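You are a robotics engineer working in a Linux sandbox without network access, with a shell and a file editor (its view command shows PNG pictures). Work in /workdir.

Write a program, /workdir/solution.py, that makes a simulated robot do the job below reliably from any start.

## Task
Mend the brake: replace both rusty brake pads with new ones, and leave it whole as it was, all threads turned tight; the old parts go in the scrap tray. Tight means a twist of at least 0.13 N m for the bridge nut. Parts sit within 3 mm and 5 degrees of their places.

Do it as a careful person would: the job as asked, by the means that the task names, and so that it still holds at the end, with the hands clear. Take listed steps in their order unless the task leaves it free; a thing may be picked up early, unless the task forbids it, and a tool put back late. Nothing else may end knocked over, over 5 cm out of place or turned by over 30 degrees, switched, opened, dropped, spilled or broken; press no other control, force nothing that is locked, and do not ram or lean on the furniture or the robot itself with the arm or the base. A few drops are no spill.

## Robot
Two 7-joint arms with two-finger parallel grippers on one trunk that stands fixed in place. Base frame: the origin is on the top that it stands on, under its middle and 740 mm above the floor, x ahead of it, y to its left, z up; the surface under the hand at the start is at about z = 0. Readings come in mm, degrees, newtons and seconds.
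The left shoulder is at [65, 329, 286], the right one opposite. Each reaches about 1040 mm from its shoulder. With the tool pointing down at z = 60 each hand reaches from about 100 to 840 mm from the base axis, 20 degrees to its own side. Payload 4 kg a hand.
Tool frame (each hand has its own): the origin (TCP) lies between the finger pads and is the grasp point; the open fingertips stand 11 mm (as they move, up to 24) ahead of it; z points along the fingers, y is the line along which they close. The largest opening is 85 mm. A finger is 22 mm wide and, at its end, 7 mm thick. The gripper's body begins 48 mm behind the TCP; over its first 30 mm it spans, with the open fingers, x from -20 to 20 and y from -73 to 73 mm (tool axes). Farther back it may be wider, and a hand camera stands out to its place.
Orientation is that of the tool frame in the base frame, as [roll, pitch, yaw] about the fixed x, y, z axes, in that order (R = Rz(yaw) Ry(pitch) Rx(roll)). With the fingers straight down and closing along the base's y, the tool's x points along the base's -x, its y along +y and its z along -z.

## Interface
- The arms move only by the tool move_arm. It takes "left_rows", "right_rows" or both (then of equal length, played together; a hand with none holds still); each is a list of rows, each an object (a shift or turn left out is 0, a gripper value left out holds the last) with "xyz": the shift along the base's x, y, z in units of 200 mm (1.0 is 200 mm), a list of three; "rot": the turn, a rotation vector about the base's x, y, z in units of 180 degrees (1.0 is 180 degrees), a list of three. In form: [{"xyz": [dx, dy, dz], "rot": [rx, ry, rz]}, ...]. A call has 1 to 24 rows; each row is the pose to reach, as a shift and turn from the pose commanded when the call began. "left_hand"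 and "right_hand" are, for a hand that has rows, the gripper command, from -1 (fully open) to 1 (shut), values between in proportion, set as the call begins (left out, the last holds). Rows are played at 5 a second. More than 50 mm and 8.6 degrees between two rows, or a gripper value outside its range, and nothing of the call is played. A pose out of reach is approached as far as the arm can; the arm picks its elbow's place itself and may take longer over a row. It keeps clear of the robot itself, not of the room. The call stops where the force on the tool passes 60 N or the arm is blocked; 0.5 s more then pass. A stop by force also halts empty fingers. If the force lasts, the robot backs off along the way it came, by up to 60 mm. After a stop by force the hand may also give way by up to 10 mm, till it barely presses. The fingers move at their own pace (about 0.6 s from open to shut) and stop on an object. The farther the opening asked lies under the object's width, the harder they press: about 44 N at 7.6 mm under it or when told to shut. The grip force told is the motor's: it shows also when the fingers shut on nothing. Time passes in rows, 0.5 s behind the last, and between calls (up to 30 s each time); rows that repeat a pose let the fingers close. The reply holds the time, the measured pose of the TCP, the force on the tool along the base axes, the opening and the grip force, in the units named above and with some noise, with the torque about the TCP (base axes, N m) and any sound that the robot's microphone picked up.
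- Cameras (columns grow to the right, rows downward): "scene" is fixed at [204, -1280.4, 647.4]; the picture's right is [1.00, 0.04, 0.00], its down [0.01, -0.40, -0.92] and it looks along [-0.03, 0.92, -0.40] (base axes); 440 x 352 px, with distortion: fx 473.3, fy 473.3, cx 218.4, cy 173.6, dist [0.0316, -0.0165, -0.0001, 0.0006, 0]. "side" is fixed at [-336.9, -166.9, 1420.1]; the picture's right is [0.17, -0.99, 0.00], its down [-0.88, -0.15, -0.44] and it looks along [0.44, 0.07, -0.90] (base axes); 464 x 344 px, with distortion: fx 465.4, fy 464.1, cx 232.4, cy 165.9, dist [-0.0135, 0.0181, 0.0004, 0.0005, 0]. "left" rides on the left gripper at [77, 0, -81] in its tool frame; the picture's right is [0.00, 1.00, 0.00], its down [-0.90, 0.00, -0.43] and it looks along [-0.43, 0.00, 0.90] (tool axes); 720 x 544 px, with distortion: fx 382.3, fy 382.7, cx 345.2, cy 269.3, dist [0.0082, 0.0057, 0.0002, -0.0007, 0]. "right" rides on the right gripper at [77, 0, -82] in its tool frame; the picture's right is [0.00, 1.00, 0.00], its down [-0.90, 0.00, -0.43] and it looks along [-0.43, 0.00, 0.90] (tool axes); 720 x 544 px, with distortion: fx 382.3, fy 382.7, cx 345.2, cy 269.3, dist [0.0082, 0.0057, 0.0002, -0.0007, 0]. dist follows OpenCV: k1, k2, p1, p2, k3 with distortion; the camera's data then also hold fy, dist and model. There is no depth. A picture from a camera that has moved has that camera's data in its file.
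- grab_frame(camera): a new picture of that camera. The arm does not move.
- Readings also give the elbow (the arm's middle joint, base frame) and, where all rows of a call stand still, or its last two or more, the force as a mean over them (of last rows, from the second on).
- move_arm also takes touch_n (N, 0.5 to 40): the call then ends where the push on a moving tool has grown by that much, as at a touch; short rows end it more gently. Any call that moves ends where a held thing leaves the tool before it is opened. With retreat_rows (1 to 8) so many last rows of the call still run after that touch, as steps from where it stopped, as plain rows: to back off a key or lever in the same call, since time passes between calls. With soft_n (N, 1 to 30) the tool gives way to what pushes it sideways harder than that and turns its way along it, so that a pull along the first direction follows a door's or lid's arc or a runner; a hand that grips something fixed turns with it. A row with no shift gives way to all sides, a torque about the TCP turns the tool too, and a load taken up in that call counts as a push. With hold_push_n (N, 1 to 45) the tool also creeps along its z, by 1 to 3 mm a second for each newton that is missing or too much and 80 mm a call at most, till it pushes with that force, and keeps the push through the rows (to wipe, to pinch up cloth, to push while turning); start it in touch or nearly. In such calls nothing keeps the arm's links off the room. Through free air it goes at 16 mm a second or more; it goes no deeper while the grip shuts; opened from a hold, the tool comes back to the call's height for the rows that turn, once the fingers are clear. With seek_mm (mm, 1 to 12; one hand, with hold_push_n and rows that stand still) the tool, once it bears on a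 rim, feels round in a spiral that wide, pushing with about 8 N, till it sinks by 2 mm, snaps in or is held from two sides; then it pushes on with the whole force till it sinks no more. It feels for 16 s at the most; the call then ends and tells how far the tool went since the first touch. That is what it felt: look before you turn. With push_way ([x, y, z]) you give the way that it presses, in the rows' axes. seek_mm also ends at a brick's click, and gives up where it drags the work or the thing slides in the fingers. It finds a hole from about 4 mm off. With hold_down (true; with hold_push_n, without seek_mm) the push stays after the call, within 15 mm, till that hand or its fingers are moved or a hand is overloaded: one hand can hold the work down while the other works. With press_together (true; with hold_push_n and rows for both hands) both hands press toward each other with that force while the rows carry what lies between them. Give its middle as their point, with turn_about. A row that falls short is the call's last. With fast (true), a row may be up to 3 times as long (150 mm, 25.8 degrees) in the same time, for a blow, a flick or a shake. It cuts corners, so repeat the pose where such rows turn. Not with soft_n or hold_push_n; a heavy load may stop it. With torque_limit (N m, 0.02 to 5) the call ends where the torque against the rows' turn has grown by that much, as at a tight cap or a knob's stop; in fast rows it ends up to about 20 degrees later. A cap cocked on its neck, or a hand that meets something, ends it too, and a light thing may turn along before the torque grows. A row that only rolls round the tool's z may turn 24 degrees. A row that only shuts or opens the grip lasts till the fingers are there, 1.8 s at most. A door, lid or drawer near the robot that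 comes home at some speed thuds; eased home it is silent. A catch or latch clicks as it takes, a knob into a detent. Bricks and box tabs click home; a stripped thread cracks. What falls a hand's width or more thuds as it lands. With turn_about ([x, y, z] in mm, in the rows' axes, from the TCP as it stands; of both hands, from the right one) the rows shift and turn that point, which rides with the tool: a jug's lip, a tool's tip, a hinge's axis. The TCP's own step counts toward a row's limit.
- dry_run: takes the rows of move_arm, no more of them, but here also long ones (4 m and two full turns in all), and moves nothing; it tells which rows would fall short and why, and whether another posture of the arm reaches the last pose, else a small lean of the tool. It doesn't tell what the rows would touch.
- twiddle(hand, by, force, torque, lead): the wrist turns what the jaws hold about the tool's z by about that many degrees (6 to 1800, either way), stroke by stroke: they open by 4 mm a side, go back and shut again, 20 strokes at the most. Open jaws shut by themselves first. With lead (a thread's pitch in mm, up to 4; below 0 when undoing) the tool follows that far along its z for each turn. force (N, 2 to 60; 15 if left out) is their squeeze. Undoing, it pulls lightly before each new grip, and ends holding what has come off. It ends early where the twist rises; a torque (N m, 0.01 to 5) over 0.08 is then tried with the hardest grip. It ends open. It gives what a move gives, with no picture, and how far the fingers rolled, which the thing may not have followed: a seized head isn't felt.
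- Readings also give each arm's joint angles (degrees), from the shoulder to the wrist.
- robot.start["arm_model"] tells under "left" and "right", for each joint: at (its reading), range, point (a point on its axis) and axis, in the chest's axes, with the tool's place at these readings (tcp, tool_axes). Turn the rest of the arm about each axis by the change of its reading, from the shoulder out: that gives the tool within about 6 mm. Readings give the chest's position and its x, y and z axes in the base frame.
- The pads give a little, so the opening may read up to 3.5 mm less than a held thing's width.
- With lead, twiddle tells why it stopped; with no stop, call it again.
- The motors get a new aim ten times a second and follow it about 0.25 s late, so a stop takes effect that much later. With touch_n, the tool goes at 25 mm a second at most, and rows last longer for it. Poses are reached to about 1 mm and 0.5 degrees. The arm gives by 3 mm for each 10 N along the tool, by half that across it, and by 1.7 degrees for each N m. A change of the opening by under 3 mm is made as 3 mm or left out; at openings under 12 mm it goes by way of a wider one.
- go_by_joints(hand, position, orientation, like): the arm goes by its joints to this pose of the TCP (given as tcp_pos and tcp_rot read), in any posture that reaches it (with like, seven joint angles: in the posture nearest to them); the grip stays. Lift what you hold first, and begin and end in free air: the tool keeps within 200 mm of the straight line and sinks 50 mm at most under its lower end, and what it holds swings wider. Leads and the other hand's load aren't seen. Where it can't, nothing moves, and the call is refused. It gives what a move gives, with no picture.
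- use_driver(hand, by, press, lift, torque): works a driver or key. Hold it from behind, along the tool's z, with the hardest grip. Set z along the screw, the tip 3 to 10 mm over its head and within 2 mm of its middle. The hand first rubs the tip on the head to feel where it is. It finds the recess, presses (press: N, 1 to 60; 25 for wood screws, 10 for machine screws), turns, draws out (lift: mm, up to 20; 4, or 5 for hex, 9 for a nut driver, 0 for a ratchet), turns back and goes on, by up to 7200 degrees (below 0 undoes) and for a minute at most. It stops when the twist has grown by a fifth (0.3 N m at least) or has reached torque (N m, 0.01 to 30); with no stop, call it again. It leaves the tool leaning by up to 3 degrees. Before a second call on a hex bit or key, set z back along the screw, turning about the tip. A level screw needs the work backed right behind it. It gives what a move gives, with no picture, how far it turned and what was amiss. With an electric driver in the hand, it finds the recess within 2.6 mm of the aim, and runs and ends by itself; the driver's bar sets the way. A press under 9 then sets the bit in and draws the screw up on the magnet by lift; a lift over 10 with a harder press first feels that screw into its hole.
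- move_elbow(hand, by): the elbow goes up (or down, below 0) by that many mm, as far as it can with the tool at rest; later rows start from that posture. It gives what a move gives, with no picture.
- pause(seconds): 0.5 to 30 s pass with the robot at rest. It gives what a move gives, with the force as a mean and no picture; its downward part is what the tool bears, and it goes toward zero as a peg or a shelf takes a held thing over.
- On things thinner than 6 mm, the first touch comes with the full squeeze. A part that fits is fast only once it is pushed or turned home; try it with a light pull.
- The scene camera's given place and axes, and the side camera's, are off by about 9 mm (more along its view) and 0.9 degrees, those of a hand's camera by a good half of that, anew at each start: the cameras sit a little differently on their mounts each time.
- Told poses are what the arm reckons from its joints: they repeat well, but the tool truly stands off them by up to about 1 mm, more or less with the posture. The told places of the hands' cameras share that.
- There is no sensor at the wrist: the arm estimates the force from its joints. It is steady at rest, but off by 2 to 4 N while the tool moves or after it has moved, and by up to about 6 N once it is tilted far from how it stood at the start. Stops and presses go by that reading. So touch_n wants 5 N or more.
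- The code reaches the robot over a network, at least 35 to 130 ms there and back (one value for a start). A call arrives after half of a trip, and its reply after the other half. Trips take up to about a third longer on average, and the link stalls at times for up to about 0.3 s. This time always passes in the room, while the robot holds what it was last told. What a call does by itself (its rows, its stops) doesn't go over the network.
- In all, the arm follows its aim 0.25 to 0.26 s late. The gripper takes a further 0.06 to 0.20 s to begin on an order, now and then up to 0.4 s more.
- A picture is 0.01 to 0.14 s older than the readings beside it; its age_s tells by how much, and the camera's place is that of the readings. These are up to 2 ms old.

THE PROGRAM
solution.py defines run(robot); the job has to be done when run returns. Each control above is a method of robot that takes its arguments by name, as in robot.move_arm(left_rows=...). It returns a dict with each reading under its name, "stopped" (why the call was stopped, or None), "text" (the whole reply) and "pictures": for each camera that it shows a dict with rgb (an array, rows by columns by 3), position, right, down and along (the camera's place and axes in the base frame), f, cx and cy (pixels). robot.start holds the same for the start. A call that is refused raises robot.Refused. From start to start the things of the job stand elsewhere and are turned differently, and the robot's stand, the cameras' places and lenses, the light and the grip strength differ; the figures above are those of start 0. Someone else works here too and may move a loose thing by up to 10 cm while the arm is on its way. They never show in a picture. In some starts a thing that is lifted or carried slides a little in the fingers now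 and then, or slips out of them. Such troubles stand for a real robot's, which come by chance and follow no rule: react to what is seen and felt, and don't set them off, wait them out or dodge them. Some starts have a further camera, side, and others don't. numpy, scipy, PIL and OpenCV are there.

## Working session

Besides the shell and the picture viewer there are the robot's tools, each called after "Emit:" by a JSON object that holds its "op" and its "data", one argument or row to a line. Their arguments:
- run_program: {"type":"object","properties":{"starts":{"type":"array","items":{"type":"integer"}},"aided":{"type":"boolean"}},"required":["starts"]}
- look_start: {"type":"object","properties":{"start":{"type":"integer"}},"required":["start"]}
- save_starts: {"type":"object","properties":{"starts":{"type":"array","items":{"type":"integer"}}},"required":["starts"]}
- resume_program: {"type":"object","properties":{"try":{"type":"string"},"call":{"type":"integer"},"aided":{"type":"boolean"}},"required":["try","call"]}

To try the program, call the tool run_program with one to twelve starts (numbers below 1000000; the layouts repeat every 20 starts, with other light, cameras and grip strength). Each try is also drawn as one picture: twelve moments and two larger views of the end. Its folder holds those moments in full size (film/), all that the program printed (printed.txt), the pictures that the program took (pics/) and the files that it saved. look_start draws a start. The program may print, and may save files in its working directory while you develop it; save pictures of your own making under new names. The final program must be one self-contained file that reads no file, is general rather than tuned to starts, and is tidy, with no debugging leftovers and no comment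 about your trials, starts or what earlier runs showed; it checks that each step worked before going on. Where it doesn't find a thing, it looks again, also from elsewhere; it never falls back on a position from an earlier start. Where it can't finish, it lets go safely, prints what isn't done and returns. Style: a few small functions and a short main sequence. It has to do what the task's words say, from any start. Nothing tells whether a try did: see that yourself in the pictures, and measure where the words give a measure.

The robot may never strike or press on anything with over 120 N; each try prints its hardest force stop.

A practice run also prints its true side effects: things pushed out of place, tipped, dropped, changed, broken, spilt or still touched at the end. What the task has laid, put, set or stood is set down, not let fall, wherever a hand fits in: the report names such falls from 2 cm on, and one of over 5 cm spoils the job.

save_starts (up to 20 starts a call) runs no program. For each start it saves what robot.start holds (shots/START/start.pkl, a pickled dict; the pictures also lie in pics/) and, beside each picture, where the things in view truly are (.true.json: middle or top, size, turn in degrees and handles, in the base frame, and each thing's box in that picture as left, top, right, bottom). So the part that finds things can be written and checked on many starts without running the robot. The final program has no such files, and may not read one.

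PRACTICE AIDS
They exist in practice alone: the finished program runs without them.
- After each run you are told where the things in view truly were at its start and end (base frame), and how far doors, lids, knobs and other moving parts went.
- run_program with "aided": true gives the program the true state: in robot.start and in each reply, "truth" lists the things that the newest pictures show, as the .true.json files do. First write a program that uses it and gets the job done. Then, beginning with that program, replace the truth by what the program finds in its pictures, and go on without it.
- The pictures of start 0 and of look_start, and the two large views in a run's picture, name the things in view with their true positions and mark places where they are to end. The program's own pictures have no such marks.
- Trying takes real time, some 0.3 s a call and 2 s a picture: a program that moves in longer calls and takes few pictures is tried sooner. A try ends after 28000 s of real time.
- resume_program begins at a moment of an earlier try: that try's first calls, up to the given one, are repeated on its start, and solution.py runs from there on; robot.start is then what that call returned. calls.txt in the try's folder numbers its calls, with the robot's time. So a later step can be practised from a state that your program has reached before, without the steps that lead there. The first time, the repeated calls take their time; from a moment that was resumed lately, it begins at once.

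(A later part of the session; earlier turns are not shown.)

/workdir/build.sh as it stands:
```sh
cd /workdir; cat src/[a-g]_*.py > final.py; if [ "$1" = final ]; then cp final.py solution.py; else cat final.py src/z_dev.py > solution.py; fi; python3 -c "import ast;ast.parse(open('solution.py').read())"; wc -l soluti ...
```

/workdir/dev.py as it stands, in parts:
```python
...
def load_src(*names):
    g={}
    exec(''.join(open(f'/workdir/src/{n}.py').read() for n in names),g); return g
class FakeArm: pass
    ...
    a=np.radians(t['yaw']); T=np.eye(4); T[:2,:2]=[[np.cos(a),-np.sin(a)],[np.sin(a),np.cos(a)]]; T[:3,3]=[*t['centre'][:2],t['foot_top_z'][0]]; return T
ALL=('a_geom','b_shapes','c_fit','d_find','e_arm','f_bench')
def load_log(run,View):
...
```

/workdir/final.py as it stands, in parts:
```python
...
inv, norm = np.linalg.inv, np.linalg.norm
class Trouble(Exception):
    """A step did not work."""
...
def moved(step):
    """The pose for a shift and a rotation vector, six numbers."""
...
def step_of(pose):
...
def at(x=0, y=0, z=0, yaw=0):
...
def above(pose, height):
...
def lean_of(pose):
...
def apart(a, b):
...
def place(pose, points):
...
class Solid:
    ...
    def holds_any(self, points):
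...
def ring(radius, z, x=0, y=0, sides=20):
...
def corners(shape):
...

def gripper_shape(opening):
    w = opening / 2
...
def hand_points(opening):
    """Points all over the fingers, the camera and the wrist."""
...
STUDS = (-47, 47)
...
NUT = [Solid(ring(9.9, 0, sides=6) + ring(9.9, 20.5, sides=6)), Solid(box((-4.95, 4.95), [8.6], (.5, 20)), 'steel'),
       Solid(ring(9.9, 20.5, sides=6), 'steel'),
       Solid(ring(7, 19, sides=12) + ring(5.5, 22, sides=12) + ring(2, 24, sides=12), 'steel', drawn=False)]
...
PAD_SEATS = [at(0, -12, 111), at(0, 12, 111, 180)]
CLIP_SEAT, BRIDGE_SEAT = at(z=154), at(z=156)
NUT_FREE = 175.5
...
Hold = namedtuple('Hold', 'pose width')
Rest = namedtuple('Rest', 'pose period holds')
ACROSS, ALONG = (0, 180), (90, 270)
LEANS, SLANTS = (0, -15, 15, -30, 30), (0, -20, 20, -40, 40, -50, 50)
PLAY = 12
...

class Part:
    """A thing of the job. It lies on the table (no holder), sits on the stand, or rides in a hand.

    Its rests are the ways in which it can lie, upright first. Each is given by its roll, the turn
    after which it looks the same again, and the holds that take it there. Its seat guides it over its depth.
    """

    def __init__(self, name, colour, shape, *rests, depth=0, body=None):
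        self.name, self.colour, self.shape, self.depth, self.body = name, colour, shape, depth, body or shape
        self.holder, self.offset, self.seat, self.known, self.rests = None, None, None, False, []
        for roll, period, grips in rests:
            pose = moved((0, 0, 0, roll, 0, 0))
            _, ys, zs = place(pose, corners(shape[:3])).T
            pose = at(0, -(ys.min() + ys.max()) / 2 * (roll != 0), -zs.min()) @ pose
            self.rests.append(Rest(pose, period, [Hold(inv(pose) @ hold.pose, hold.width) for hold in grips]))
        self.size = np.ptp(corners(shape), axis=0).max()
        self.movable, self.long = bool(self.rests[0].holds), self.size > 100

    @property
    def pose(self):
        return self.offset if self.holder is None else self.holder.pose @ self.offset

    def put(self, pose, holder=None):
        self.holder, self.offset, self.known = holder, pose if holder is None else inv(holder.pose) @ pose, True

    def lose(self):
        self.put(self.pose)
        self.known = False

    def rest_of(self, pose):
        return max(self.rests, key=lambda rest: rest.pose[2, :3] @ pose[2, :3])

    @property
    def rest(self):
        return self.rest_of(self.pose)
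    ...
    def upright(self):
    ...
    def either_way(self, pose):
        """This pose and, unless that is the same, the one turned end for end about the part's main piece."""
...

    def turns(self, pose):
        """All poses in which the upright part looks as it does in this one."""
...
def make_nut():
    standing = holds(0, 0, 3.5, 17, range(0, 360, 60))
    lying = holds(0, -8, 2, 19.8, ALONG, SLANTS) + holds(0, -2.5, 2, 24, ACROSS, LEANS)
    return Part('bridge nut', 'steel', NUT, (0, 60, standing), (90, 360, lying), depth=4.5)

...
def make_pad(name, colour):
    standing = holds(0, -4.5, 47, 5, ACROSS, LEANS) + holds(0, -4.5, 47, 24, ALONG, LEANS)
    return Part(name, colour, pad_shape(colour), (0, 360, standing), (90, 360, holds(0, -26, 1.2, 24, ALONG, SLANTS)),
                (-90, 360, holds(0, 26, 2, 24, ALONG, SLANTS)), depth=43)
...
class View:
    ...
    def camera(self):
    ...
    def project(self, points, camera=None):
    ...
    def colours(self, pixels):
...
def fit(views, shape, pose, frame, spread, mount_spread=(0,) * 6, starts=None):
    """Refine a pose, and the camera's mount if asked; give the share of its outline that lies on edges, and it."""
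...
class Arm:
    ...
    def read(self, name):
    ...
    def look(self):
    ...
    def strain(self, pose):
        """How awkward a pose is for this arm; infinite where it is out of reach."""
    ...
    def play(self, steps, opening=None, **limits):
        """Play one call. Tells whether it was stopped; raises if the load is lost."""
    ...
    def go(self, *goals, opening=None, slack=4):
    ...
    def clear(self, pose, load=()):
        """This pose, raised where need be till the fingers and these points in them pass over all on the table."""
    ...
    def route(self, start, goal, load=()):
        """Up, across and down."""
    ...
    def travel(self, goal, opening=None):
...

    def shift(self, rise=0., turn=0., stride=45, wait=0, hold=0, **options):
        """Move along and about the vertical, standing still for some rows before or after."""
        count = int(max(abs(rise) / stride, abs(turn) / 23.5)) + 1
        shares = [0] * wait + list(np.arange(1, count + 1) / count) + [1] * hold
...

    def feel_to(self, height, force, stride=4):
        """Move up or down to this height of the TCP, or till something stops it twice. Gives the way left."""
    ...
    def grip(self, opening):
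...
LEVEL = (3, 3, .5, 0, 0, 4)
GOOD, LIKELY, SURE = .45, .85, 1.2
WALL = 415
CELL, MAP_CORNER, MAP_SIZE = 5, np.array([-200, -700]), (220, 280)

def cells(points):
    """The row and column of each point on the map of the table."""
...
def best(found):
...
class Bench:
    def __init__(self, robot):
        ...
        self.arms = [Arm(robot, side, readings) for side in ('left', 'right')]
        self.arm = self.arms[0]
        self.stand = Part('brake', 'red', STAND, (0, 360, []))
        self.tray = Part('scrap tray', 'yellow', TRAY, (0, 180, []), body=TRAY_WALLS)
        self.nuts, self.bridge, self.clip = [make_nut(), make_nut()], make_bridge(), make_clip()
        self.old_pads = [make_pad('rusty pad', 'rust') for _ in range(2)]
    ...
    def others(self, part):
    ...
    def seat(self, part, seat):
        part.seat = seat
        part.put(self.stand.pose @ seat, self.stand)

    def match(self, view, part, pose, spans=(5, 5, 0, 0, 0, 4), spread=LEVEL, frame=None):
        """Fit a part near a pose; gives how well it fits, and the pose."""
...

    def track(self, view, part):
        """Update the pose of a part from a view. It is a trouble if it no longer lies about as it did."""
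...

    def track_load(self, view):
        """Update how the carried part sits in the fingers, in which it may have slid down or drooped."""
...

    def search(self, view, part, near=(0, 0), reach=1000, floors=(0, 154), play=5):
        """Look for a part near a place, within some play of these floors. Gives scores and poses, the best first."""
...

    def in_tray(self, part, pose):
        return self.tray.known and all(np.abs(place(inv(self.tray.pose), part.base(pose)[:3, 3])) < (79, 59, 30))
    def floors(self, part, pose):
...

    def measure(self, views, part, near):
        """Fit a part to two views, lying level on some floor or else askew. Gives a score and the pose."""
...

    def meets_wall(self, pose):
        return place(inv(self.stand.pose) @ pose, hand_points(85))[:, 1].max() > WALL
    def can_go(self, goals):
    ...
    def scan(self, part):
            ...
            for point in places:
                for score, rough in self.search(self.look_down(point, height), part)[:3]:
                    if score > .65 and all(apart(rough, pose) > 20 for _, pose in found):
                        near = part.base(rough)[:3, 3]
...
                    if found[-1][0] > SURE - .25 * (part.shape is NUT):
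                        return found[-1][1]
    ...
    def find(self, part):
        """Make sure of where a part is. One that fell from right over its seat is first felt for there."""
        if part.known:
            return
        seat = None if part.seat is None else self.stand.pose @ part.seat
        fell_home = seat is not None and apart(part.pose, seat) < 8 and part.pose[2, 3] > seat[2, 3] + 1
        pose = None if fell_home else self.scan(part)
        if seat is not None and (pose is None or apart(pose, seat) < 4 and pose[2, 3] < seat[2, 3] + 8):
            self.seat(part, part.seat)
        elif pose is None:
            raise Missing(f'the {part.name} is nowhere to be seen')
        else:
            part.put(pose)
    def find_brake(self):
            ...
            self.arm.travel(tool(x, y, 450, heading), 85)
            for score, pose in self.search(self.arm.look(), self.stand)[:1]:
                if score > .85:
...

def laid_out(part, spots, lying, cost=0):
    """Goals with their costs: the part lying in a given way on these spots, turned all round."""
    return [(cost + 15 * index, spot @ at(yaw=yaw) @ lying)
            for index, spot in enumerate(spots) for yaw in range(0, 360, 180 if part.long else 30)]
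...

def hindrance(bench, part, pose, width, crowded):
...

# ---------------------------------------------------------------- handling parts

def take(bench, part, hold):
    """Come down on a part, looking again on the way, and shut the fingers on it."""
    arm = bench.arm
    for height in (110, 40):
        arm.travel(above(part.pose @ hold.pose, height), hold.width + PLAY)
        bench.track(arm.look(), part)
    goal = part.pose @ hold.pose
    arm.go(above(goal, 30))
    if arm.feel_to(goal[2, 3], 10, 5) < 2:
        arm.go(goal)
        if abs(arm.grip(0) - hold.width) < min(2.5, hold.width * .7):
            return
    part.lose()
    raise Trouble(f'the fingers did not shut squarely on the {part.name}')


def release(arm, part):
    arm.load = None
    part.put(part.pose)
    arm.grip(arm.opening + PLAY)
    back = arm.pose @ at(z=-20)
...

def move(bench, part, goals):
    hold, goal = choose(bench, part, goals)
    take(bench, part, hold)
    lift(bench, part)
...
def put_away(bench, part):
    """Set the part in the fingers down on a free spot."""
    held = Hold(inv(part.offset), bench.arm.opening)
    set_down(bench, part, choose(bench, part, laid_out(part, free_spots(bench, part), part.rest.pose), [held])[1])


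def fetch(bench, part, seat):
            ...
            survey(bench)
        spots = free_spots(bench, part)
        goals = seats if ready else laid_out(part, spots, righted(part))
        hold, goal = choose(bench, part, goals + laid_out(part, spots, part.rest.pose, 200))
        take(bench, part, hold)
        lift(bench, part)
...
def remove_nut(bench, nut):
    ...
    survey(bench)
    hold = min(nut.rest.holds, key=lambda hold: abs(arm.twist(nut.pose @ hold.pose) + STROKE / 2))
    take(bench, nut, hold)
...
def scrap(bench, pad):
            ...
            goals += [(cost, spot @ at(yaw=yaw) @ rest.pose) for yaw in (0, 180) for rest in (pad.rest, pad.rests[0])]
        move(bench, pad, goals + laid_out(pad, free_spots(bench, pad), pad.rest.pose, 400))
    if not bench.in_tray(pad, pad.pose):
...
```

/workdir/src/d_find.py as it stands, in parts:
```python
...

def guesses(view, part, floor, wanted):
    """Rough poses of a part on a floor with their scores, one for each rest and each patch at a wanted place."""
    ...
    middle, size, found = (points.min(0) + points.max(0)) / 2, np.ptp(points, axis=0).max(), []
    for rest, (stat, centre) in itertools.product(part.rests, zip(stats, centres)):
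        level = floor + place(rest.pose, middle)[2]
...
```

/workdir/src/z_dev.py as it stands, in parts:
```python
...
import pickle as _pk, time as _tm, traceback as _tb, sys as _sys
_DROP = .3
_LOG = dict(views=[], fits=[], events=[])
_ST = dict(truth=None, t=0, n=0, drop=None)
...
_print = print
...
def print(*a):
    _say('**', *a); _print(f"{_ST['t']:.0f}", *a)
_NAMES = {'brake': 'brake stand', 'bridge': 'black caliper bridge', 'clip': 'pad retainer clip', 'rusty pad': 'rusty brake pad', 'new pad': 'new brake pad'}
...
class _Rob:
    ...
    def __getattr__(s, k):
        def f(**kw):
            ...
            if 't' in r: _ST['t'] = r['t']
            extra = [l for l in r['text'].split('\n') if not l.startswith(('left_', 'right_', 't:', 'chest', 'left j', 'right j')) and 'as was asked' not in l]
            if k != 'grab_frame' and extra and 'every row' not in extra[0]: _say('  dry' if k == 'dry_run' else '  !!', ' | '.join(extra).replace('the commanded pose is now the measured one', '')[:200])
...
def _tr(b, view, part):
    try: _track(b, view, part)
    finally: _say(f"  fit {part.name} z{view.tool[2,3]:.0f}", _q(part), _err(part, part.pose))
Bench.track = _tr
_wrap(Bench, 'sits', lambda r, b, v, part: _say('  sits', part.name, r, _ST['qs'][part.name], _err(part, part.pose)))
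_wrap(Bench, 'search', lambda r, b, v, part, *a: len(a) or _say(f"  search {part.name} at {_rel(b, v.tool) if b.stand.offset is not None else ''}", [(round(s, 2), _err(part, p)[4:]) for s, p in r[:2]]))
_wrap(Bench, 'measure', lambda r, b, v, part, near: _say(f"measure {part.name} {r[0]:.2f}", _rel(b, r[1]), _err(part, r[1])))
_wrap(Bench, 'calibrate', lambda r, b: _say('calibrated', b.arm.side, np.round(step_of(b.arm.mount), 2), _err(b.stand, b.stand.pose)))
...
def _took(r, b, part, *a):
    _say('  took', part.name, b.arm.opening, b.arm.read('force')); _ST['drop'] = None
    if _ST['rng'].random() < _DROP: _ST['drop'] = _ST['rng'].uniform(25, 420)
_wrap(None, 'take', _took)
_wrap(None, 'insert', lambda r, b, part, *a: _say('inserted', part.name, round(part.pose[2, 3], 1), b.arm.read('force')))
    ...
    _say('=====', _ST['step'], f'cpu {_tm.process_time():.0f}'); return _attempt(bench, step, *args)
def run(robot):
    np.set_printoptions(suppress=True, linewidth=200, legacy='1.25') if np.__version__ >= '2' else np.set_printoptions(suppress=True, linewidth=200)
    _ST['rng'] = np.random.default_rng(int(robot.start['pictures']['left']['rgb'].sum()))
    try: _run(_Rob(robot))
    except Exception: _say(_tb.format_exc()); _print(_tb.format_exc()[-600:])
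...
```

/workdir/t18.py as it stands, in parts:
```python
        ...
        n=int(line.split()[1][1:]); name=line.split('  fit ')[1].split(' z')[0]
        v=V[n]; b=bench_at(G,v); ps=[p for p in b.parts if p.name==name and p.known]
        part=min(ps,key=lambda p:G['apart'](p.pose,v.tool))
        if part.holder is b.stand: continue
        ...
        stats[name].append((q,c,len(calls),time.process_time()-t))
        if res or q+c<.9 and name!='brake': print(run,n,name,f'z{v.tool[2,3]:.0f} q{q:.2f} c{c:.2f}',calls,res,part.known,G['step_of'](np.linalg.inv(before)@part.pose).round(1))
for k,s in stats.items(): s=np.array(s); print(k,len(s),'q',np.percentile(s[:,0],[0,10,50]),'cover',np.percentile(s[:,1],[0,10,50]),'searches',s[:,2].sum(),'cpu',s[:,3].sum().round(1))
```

View /workdir/v/o.png

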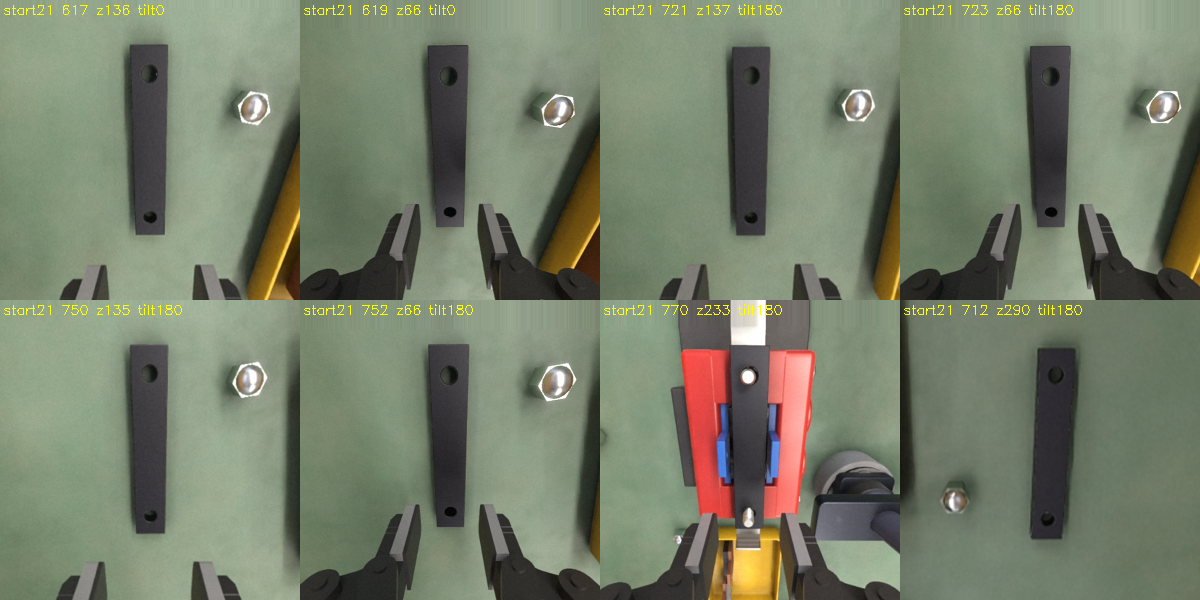

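```bash
cd /workdir && cat > sub.py <<'E'
def sub(f,a,b):
    f='/workdir/src/'+f+'.py'; s=open(f).read(); assert s.count(a)==1,(f,a,s.count(a)); open(f,'w').write(s.replace(a,b))
def block(f,a,b,new):
    f='/workdir/src/'+f+'.py'; s=open(f).read(); i=s.index(a); j=s.index(b,i+1); open(f,'w').write(s[:i]+new+s[j:])
E
python3 - <<'E'
from sub import *
B,C,D,E,F,J='b_shapes','c_fit','d_find','e_arm','f_bench','g_job'
# shapes
block(B,'class Part:','    @property\n    def pose','''class Part:
    """A thing of the job. It lies on the table (no holder), in the tray, sits on the stand, or rides in a hand.

    Its rests are the ways in which it can lie, upright first. Each is given by its roll, the turn after which
    it looks the same again, and the holds that take it there. Its seat guides it over its depth. Its lead
    tells how far the views favour its pose over the one turned end for end.
    """

    def __init__(self, name, colour, shape, *rests, depth=0, body=None):
        self.name, self.colour, self.shape, self.depth, self.body = name, colour, shape, depth, body or shape
        self.holder, self.offset, self.seat, self.known, self.lead = None, None, None, False, 0
        self.rests = [Rest(self.rolled(roll), period, [Hold(inv(self.rolled(roll)) @ pose, w) for pose, w in grips])
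                      for roll, period, grips in rests]
        self.low, self.high = corners(shape).min(0), corners(shape).max(0)
        self.size = (self.high - self.low).max()
        self.movable, self.long = bool(self.rests[0].holds), self.size > 100

    def rolled(self, roll, pitch=0):
        """The pose in which the part, turned so, touches the floor, centred unless it is upright."""
        pose = moved((0, 0, 0, roll, 0, 0)) @ moved((0, 0, 0, 0, pitch, 0))
        _, ys, zs = place(pose, corners(self.shape[:3])).T
        return at(0, -(ys.min() + ys.max()) / 2 * (roll != 0), -zs.min()) @ pose

    def tumbles(self):
        """Ways to lie askew."""
        pitches = (0, -15, 15) if self.long else (0, -30, 30, -60, 60, -90, 90)
        return [Rest(self.rolled(roll, pitch), 360, []) for roll in range(-90, 91, 30) for pitch in pitches]

    def meets(self, points):
        points = place(inv(self.pose), points)
        points = points[((points > self.low) & (points < self.high)).all(1)]
        return any(solid.holds_any(points) for solid in self.body)

''')
sub(B,'''        self.known = False

''','''        self.known, self.lead = False, 0

''')
sub(B,'''    @property
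    def level(self):
        return self.rest.pose[2, :3] @ self.pose[2, :3] > np.cos(np.radians(2))
''','''    def tilt(self, pose):
        return lean_of(pose @ inv(self.rest_of(pose).pose))

    @property
    def level(self):
        return self.tilt(self.pose) < 3

    @property
    def holds(self):
        return [hold for rest in self.rests if rest is self.rest or self.tilt(self.pose) > 20 for hold in rest.holds]
''')
sub(B,'''    standing = holds(0, 0, 3.5, 17, range(0, 360, 60))
    lying = holds(0, -8, 2, 19.8, ALONG, SLANTS) + holds(0, -2.5, 2, 24, ACROSS, LEANS)
''','''    standing = holds(0, 0, 3.5, 17, range(0, 360, 60)) + holds(0, 0, 9, 17.2, range(0, 360, 60))
    lying = holds(0, -8, 2, 19.8, ALONG, SLANTS) + holds(0, -2.5, 2, 24, ACROSS, LEANS)
    lying += holds(-5, -2.5, 2, 24.2, ACROSS) + holds(5, -2.5, 2, 24.2, ACROSS)
''')
sub(B,'''    standing = holds(0, -4.5, 47, 5, ACROSS, LEANS) + holds(0, -4.5, 47, 24, ALONG, LEANS)
''','''    standing = holds(0, -4.5, 47, 5, ACROSS, (*LEANS, -60, 60, -90, 90)) + holds(0, -4.5, 47, 24, ALONG, LEANS)
''')
# find
sub(D,'''def guesses(view, part, floor, wanted):''','''def guesses(view, part, rests, floor, wanted):''')
sub(D,"itertools.product(part.rests, zip(stats, centres))","itertools.product(rests, zip(stats, centres))")
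open('src/d_find.py','a').write('''

def bore(view, pose):
    """How plainly a lying nut shows its dark bore where this pose has it; below zero if it is missing there."""
    eye = place(inv(pose), view.camera[:3, 3])
    light = np.median(view.colours(view.project(place(pose, ring(2.2, 0))))) / np.median(view.rgb[::8, ::8])
    return max(0, -eye[2] / norm(eye)) * max(-1, 1 - 2 * light)
''')
# arm
block(E,'    def feel_to','    def grip','''    def feel_to(self, height, force, stride=4, line=(0, 0, 1)):
        """Move along a line to this height of the TCP, or till something stops it twice. Gives the height left."""
        for _ in range(5):
            before = self.pose[2, 3]
            way = np.r_[line, 0, 0, 0] * (height - before) / line[2]
            count = min(int(norm(way) / stride) + 1, 23)
            self.play(np.linspace(way / count, way, count), touch_n=force)
            if abs(self.pose[2, 3] - height) < 1.5 or abs(self.pose[2, 3] - before) < 1:
                break
        return abs(height - self.pose[2, 3])

''')
sub(E,"def shift(self, rise=0., turn=0., stride=45, wait=0, hold=0, **options):","def shift(self, rise=0., turn=0., wait=0, hold=0, **options):")
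sub(E,"count = int(max(abs(rise) / stride, abs(turn) / 23.5)) + 1","count = int(abs(turn) / 23.5) + 1")
# bench
sub(F,"WALL = 415\n","WALL, WORK_AREA = 415, np.array([(-400, -150), (330, 300)])\n")
sub(F,'''        part.seat = seat
        part.put(''','''        part.seat, part.lead = seat, MOST_LEAD
        part.put(''')
sub(F,"GOOD, LIKELY, SURE = .45, .85, 1.2\n","GOOD, LIKELY, SURE, MOST_LEAD = .45, .85, 1.2, .4\n")
block(F,'    def track(self','    def track_load','''    def refit(self, view, part):
        """Fit a part about where it was. It is turned end for end once the views so far favour that."""
        def rate(found):
            return found[0] + cover(view, part, found[1]) / 2

        if part.rest.period == 60:
            slack = .01 if part.holder is self.stand else 4
            spans, spread = (slack, slack, 0, 0, 0, 10), (slack, slack, .4, 0, 0, 20)
            return max((self.match(view, part, part.pose @ at(yaw=yaw), spans, spread) for yaw in (0, -20, 20)),
                       key=rate)
        fits = [self.match(view, part, pose) for pose in part.either_way(part.pose)]
        rates = [bore(view, found[1]) if part.shape is NUT else rate(found) for found in fits]
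        lead = part.lead + rates[0] - rates[-1]
        part.lead = min(abs(lead), MOST_LEAD)
        return fits[0 if lead >= 0 else -1]

    def track(self, view, part):
        """Update the pose of a part from a view. It is a trouble if it no longer lies about as it did."""
        if part.holder:
            self.track(view, part.holder)
        seated, before = part.holder is self.stand, part.pose
        if seated and part.shape is not NUT:
            return
        quality, pose = self.refit(view, part)
        score = quality + cover(view, part, pose)
        if quality < .6 and score < SURE and not seated:
            near = part.base(before)[:3, 3]
            for rival, other in self.search(view, part, near, 150, part.rests, near[2:], 0)[:1]:
                if rival > max(LIKELY, score + .2) and not part.same(other, pose):
                    score, pose, part.lead = rival, other, 0
        if quality > GOOD or score > LIKELY:
            part.put(pose, part.holder)
        elif not seated and (part.shape is not NUT or quality < .25):
            part.lose()
        if not part.known or not part.same(before, part.pose):
            raise Trouble(f'the {part.name} does not lie as it did')

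''')
sub(B,'''    def turns(self, pose):''','''    def same(self, pose, other):
        """Whether the part lies about alike in these two poses."""
        steps = [step_of(inv(pose) @ alike) for alike in self.turns(other)]
        return any(norm(step[:3]) < 12 and norm(step[3:]) < 40 for step in steps)

    def turns(self, pose):''')
block(F,'    def search(self','    def in_tray','''    def search(self, view, part, near, reach, rests, floors=(0, 154), play=5):
        """Look for a part near a place, within some play of these floors. Gives scores and poses, the best first."""
        def wanted(spot):
            on_stand = spot[2] < 154 or norm(spot[:2] - self.stand.pose[:2, 3]) < 90
            return on_stand and norm(spot[:2] - near[:2]) < reach and self.beyond(spot) < 110

        view.hiders[1:] = [(p.body, p.pose) for p in self.others(part)]
        slack, found = [min(5, part.size / 16)] * 2, []
        for floor in floors[:1 + part.movable]:
            for score, guess in best(guesses(view, part, rests, floor, wanted))[:8]:
                tilt = [10 * (part.tilt(guess) > 3)] * 2
                for pose in part.either_way(guess)[:2 - any(tilt)] if score > .2 else ():
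                    quality, pose = self.match(view, part, pose, (*slack, 0, 0, 0, 8), (*slack, play, *tilt, 5))
                    found.append((quality + cover(view, part, pose), pose))
        return best(found)

    def nearest_inside(self, point):
        """The place nearest to a point in the area round the brake where the hands may roam."""
        return place(self.stand.pose, (*place(inv(self.stand.pose), point)[:2].clip(*WORK_AREA), 0))[:2]

    def beyond(self, point):
        return 0 if self.stand.offset is None else norm(point[:2] - self.nearest_inside(point))

''')
block(F,'    def measure(self','    def meets_wall','''    def fit_both(self, views, part, pose):
        """Fit a part to two views, lying level on some floor or else askew. Gives a score and the pose."""
        starts = [pose, max((self.match(views[1], part, pose, (span, span, 0, 0, 0, 0)) for span in (1, 5, 12)),
                            key=lambda f: f[0] + cover(views[1], part, f[1]))[1]]
        tilt = 10 * (part.shape is not NUT and part.movable)
        spread = (5, 5, 20, tilt * (not part.long or part.tilt(pose) > 3), tilt, 5)
        rival, askew = fit(views, part.shape, pose, part.base(pose), spread, starts=starts)
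        base = part.base(askew)
        gap = min((base[2, 3] - floor for floor in self.floors(part, askew)), key=abs)
        base[2, 3] -= gap
        quality, pose = fit(views, part.shape, base @ part.rest_of(askew).pose, base, (3, 3, 0, 0, 0, 4))
        lowest = place(askew, corners(part.shape))[:, 2].min()
        if part.movable and rival > quality + .12 and lowest > -5 and (gap > 8 or part.tilt(askew) > 4):
            quality, pose = rival, askew
        else:
            quality = max(quality, rival - .02 * abs(gap) - .02 * part.tilt(askew))
        return quality + np.mean([cover(view, part, pose) for view in views]), pose

    def measure(self, part, near):
        """Look closer at a part from two sides. Gives a score and its pose."""
        views, found = [self.look_down(near, 290, side) for side in (50, -50)], [(0, at(*near))]
        for rests in [part.rests, part.tumbles()][:1 + (part.movable and part.shape is not NUT)]:
            if best(found)[0][0] < SURE:
                roughs = self.search(views[0], part, near, 60, rests)
                found += [self.fit_both(views, part, pose) for _, pose in roughs[:6]]
        return best(found)[0]

''')
sub(F,'''        arm = self.arm
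        for share in (0, .2, .4, .6, 1):
            x, y = point[:2] + share * ((330, arm.sign * 70) - point[:2]) + aside * self.stand.pose[:2, 1]
''','''        arm, spot = self.arm, self.nearest_inside(point)
        for share in (0, .2, .4, .6, 1):
            x, y = spot + share * ((330, arm.sign * 70) - spot) + aside * self.stand.pose[:2, 1]
''')
sub(F,'''                for score, rough in self.search(self.look_down(point, height), part)[:3]:
                    if score > .65 and all(apart(rough, pose) > 20 for _, pose in found):
                        near = part.base(rough)[:3, 3]
                        found.append(self.measure([self.look_down(near, 290, side) for side in (50, -50)], part, near))
''','''                for score, rough in self.search(self.look_down(point, height), part, point, 500, part.rests)[:3]:
                    if score > .6 and all(apart(rough, pose) > 20 for _, pose in found):
                        found.append(self.measure(part, part.base(rough)[:3, 3]))
''')
sub(F,'''        """Make sure of where a part is. One that fell from right over its seat is first felt for there."""''',
'''        """Make sure of where a part is. One that slipped where its seat still guided it is first felt for there."""''')
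sub(F,"and part.pose[2, 3] > seat[2, 3] + 1\n","and 1 < part.pose[2, 3] - seat[2, 3] < part.depth + 15\n")
sub(F,"self.search(self.arm.look(), self.stand)[:1]","self.search(self.arm.look(), self.stand, (x, y), 1000, self.stand.rests)[:1]")
# job
block(J,'def hindrance','# ---------------------------------------------------------------- handling','''def hindrance(bench, part, hand, width, crowded):
    """How much is in the way of the hand in this pose; infinite if it meets the table, the wall or a known thing."""
    points = place(hand, hand_points(width + PLAY))
    if points[:, 2].min() < .5 or bench.meets_wall(hand):
        return np.inf
    column = np.vstack([points + (0, 0, rise) for rise in range(0, 121, 15)])
    column = column[column[:, 2] < 200]
    if any(other.meets(column) for other in bench.others(part)):
        return np.inf
    share = crowded[tuple(cells(points).T)].mean() * (hand[2, 3] < 50)
    return lean_of(hand) + lean_of(hand) ** 2 / 90 + 100 * (share > 0) + 200 * share


def efforts(bench, part, poses, grips):
    """How awkward it is to have the part in each of these poses, in each of these holds, with each arm."""
    crowded = bench.big_things() & ~bench.footprints([bench.stand, bench.tray]).astype(bool)
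    table = np.zeros((len(poses), len(grips), 2))
    for (i, pose), (k, hold) in itertools.product(enumerate(poses), enumerate(grips)):
        hand = pose @ hold.pose
        table[i, k] = [arm.strain(hand) + arm.strain(arm.clear(hand)) + .65 * hold.width for arm in bench.arms]
        if table[i, k].min() < np.inf:
            table[i, k] += hindrance(bench, part, hand, hold.width, crowded)
    return table


def choose(bench, part, goals, detour=None):
    """The least awkward hold and goal that an arm can carry out. That arm is put to work.

    If a detour's cost is given, the goal may also be a free spot from which the goals are easier to reach.
    """
    held = bench.arm.load
    grips = [Hold(inv(part.offset), bench.arm.opening)] if held else part.holds
    stops = [] if detour is None else laid_out(part, free_spots(bench, part), part.rest.pose)
    costs, poses = zip(*goals, *stops)
    ends = efforts(bench, part, poses, grips) + np.array(costs)[:, None, None]
    for stop in ends[len(goals):]:
        stop += detour + (stop + ends[:len(goals)].min(0)).min()
    totals = ends + efforts(bench, part, [part.pose], grips) + (0, 40 * (bench.arm is bench.arms[0]))
    for index in np.argsort(totals.min((0, 1))):
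        arm, table = bench.arms[index], totals[..., index]
        if table.min() < np.inf and (arm is bench.arm or not held):
            bench.use(arm)
            for hold, goal in ranked(table, grips, poses)[:50]:
                start, load = part.pose @ hold.pose, place(inv(hold.pose), corners(part.shape))
                if bench.can_go(arm.route(arm.pose, start) + arm.route(start, goal @ hold.pose, load)):
                    return hold, goal
    raise Trouble(f'no arm finds a way to move the {part.name}')


def ranked(table, grips, poses):
    """The holds and goals in the order of their costs, with no more than eight goals for a hold."""
    pairs = [(-table[i, k], hold, poses[i]) for k, hold in enumerate(grips) for i in table[:, k].argsort()[:8]]
    return [(hold, pose) for rating, hold, pose in best(pairs) if rating > -np.inf]


''')
block(J,'def take(','def release','''def take(bench, part, hold):
    """Feel the way down to a part, looking again as it comes nearer, and shut the fingers on it."""
    arm, short = bench.arm, hold.pose @ at(z=-25)
    arm.travel(above(part.pose @ short, 85), hold.width + PLAY)
    for height, lower in ((83, 15), (13, 0)):
        bench.track(arm.look(), part)
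        arm.go(above(part.pose @ short, height))
        if arm.feel_to((part.pose @ short)[2, 3] + lower, 10, 5) > 3:
            break
    else:
        goal = part.pose @ hold.pose
        if arm.feel_to(goal[2, 3], 10, 5, goal[:3, 2]) < 2:
            arm.go(goal)
            if abs(arm.grip(0) - hold.width) < min(2.5, hold.width * .7):
                return
    part.lose()
    raise Trouble(f'the fingers did not shut squarely on the {part.name}')


''')
sub(J,'''def move(bench, part, goals):
    hold, goal = choose(bench, part, goals)
''','''def move(bench, part, goals, detour=None):
    hold, goal = choose(bench, part, goals, detour)
''')
sub(J,'''    held = Hold(inv(part.offset), bench.arm.opening)
    set_down(bench, part, choose(bench, part, laid_out(part, free_spots(bench, part), part.rest.pose), [held])[1])
''','''    set_down(bench, part, choose(bench, part, laid_out(part, free_spots(bench, part), part.rest.pose))[1])
''')
sub(J,'''        spots = free_spots(bench, part)
        goals = seats if ready else laid_out(part, spots, righted(part))
        hold, goal = choose(bench, part, goals + laid_out(part, spots, part.rest.pose, 200))
''','''        goals = seats if ready else laid_out(part, free_spots(bench, part), righted(part))
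        unsure = part.shape is NUT and not part.upright and part.lead < .15
        hold, goal = choose(bench, part, goals, -1000 if unsure else 100)
''')
sub(J,"move(bench, pad, goals + laid_out(pad, free_spots(bench, pad), pad.rest.pose, 400))","move(bench, pad, goals, 200)")
sub(J,'''def laid_out(part, spots, lying, cost=0):''','''def laid_out(part, spots, lying):''')
sub(J,"(cost + 15 * index, spot @","(15 * index, spot @")
sub(J,"hold = min(nut.rest.holds, key=","hold = min(nut.rest.holds[:6], key=")
Z='z_dev'
sub(Z,"lambda r, b, v, part, *a: len(a) or _say(","lambda r, b, v, part, near, reach, *a: reach > 200 and _say(")
sub(Z,"lambda r, b, v, part, near: _say(f\"measure {part.name} {r[0]:.2f}\"","lambda r, b, part, near: _say(f\"measure {part.name} {r[0]:.2f} tilt {part.tilt(r[1]):.0f}\"")
sub(Z,"_q(part), _err(part, part.pose))\nBench.track","_q(part), f'lead {part.lead:.2f}', _err(part, part.pose))\nBench.track")
sub(Z," and 'as was asked' not in l]"," and 'as was asked' not in l and 'so far' not in l]")
E
awk 'length>120' src/[a-g]*; sh build.sh; python3 t18.py 018_start18 018_start19 | grep -v "clip z"
```

```text
        fell_home = seat is not None and apart(part.pose, seat) < 8 and 1 < part.pose[2, 3] - seat[2, 3] < part.depth + 15
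1479 solution.pyTraceback (most recent call last):
  File "/workdir/t18.py", line 15, in <module>
    try: b.track(v,part)
         ~~~~~~~^^^^^^^^
  File "<string>", line 763, in track
  File "<string>", line 762, in track
AttributeError: 'FakeArm' object has no attribute 'holder'
```

```bash
cd /workdir && python3 - <<'E'
from sub import *
F,Z='f_bench','z_dev'
block(F,'        seat = None if part.seat is None','            self.seat(part, part.seat)','''        seat = None if part.seat is None else self.stand.pose @ part.seat

        def over_seat(pose, low, high):
            return seat is not None and apart(pose, seat) < 6 and low < pose[2, 3] - seat[2, 3] < high

        pose = None if over_seat(part.pose, 1, part.depth + 15) else self.scan(part)
        if seat is not None and (pose is None or over_seat(pose, -20, 8) and part.tilt(pose) < 3):
''')
sub(Z,"_DROP = .3\n","_DROP = 0\n_TEST = 'nut'\n")
sub(Z,'''_say('**', *a); _print(f"{_ST['t']:.0f}", *a)''','''_say('**', *a); _TEST or _print(f"{_ST['t']:.0f}", *a)''')
sub(Z,'''    if _ST['rng'].random() < _DROP: _ST['drop'] = _ST['rng'].uniform(25, 420)
''','''    if _ST['rng'].random() < _DROP: _ST['drop'] = _ST['rng'].uniform(25, 260)
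    if _ST.get('armed') and part.upright: _ST['armed'] = False; _ST['drop'] = _ST['rng'].uniform(45, 240)
''')
sub(Z,'''def run(robot):
''','''def _loose(b, nut, seat):
    hold, s = fetch(b, nut, seat); insert(b, nut, s); release(b.arm, nut); b.seat(nut, s)
def _test(rob):
    b = Bench(rob); out = []
    def do(drop, step, *a):
        _ST['armed'] = drop; t = _ST['t']; ok = attempt(b, step, *a)
        if drop or not ok: out.append(f"{step.__name__[:5]}@{t:.0f}+{_ST['t'] - t:.0f}" + ' FAIL' * (not ok))
        if not ok: raise Trouble('stuck')
    try:
        do(0, Bench.use, b.arms[0]); do(0, Bench.find, b.tray); do(0, remove_nut, b.nuts[0])
        if _TEST == 'nut':
            for i in range(5): do(1, _loose, b.nuts[0], at(STUDS[i % 2 * 0], 0, NUT_FREE)); do(1, park, b.nuts[0])
            do(0, _loose, b.nuts[0], at(STUDS[0], 0, NUT_FREE))
        else: do(0, remove_nut, b.nuts[1])
        if _TEST == 'bar':
            for i in range(2): do(1, park, b.bridge); do(1, mount, b.bridge, BRIDGE_SEAT)
            do(0, park, b.bridge)
            for i in range(4): do(1, park, b.clip); do(1, mount, b.clip, CLIP_SEAT)
        if _TEST == 'pad':
            for p in b.new_pads: do(0, Bench.find, p)
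            do(0, park, b.bridge); do(0, park, b.clip)
            for p, s in zip(b.old_pads, PAD_SEATS): do(1, scrap, p); do(0, mount, p, s); do(1, scrap, p)
            for p, s in zip(b.new_pads, PAD_SEATS): do(1, mount, p, s)
    except Trouble: pass
    _print(' '.join(out))
def run(robot):
''')
sub(Z,"try: _run(_Rob(robot))","try: (_test if _TEST else _run)(_Rob(robot))")
E
sed -i 's/ps=\[p for p in b.parts if p.name==name and p.known\]/ps=[p for p in b.parts if p.name==name and p.known and p.holder is not v.arm]/; s/        part=min(ps/        if not ps: continue\n        part=min(ps/' t18.py; sed -i "s/,calls,res,/,calls,res,f'lead {part.lead:.2f}',/; s/if res or q+c<.9 and name!='brake'/if res or not part.upright and name=='bridge nut'/" t18.py
awk 'length>120' src/[a-g]*; sh build.sh; python3 t18.py 018_start18 018_start19 | cut -c1-150 | sed 's/np.float64//; s/the bridge nut does not lie as it did/TROUBLE/' | cut -d'[' -f1,2 | head -70
```

```text
1509 solution.py
018_start18 368 brake z228 q0.70 c0.53 [] the brake does not lie as it did lead 0.01 True 
018_start18 443 bridge nut z135 q0.66 c0.98 []  lead 0.04 True 
018_start18 445 bridge nut z66 q0.58 c0.96 []  lead 0.23 True 
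018_start18 460 bridge nut z76 q0.54 c0.90 []  lead 0.17 True 
018_start18 479 bridge nut z138 q0.49 c0.83 []  lead 0.40 True 
018_start18 495 bridge nut z138 q0.58 c0.74 [] TROUBLE lead 0.40 True 
018_start18 507 bridge nut z135 q0.60 c0.95 []  lead 0.03 True 
018_start18 509 bridge nut z66 q0.47 c0.58 [(1.04)]  lead 0.18 True 
018_start18 524 bridge nut z75 q0.60 c0.95 []  lead 0.07 True 
018_start18 531 bridge nut z135 q0.66 c0.96 []  lead 0.03 True 
018_start18 533 bridge nut z66 q0.55 c0.96 []  lead 0.08 True 
018_start18 548 bridge nut z77 q0.54 c0.95 []  lead 0.15 True 
018_start18 555 bridge nut z136 q0.66 c0.93 []  lead 0.02 True 
018_start18 557 bridge nut z66 q0.42 c0.54 [(0.97)]  lead 0.24 True 
018_start18 572 bridge nut z76 q0.62 c0.96 []  lead 0.05 True 
018_start18 579 bridge nut z136 q0.66 c0.72 [] TROUBLE lead 0.01 True 
018_start18 581 bridge nut z66 q0.62 c0.98 []  lead 0.12 True 
018_start18 596 bridge nut z77 q0.56 c0.98 []  lead 0.13 True 
018_start18 603 bridge nut z136 q0.57 c0.99 []  lead 0.06 True 
018_start18 605 bridge nut z66 q0.43 c0.61 [(1.06)]  lead 0.09 True 
018_start18 620 bridge nut z80 q0.62 c0.96 []  lead 0.04 True 
018_start18 632 bridge nut z135 q0.65 c0.98 []  lead 0.03 True 
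018_start18 634 bridge nut z66 q0.60 c0.98 []  lead 0.06 True 
018_start18 649 bridge nut z77 q0.52 c0.95 []  lead 0.18 True 
018_start18 656 bridge nut z135 q0.58 c0.99 []  lead 0.05 True 
018_start18 658 bridge nut z67 q0.48 c0.45 [(0.69)]  lead 0.19 True 
018_start18 691 bridge nut z136 q0.68 c0.64 []  lead 0.02 True 
018_start18 703 bridge nut z135 q0.46 c0.72 [(1.1)]  lead 0.34 True 
018_start18 705 bridge nut z67 q0.56 c0.73 []  lead 0.40 True 
018_start18 717 bridge nut z135 q0.66 c0.64 []  lead 0.03 True 
018_start19 587 bridge nut z137 q0.56 c0.64 []  lead 0.40 True 
018_start19 589 bridge nut z66 q0.37 c0.14 [(0.71)]  lead 0.40 True 
018_start19 618 bridge nut z138 q0.57 c0.61 [(0.87)]  lead 0.40 True 
018_start19 620 bridge nut z67 q0.38 c0.15 [(0.76)]  lead 0.40 True 
018_start19 643 bridge nut z136 q0.57 c0.63 [(0.91)]  lead 0.40 True 
018_start19 645 bridge nut z67 q0.41 c0.12 [(0.8)]  lead 0.40 True 
018_start19 668 bridge nut z138 q0.53 c0.64 [(0.83)]  lead 0.40 True 
018_start19 670 bridge nut z68 q0.35 c0.13 [(0.79)]  lead 0.40 True 
018_start19 693 bridge nut z137 q0.52 c0.63 [(0.87)]  lead 0.40 True 
018_start19 705 bridge nut z138 q0.51 c0.83 [] TROUBLE lead 0.40 True 
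018_start19 707 bridge nut z69 q0.52 c0.59 [(0.83)] TROUBLE lead 0.40 True 
018_start19 723 bridge nut z77 q0.45 c0.77 [] TROUBLE lead 0.40 True 
018_start19 730 bridge nut z136 q0.47 c0.84 [] TROUBLE lead 0.27 True 
018_start19 732 bridge nut z64 q0.39 c0.82 [] TROUBLE lead 0.37 True 
018_start19 747 bridge nut z76 q0.47 c0.67 [(1.18)] TROUBLE lead 0.37 True 
018_start19 758 bridge nut z138 q0.70 c0.84 [] TROUBLE lead 0.14 True 
018_start19 774 bridge nut z138 q0.49 c0.71 []  lead 0.40 True 
018_start19 790 bridge nut z138 q0.70 c0.87 [] TROUBLE lead 0.16 True 
brake 54 q [0.55 0.69 0.77] cover 
bridge nut 53 q [0.3  0.38 0.56] cover 
bridge 5 q [0.72 0.74 0.76] cover 
clip 10 q [0.82 0.88 0.9 ] cover 
scrap tray 6 q [0.66 0.67 0.73] cover 
new pad 8 q [0.62 0.63 0.76] cover 
rusty pad 1 q [0.7 0.7 0.7] cover 
```

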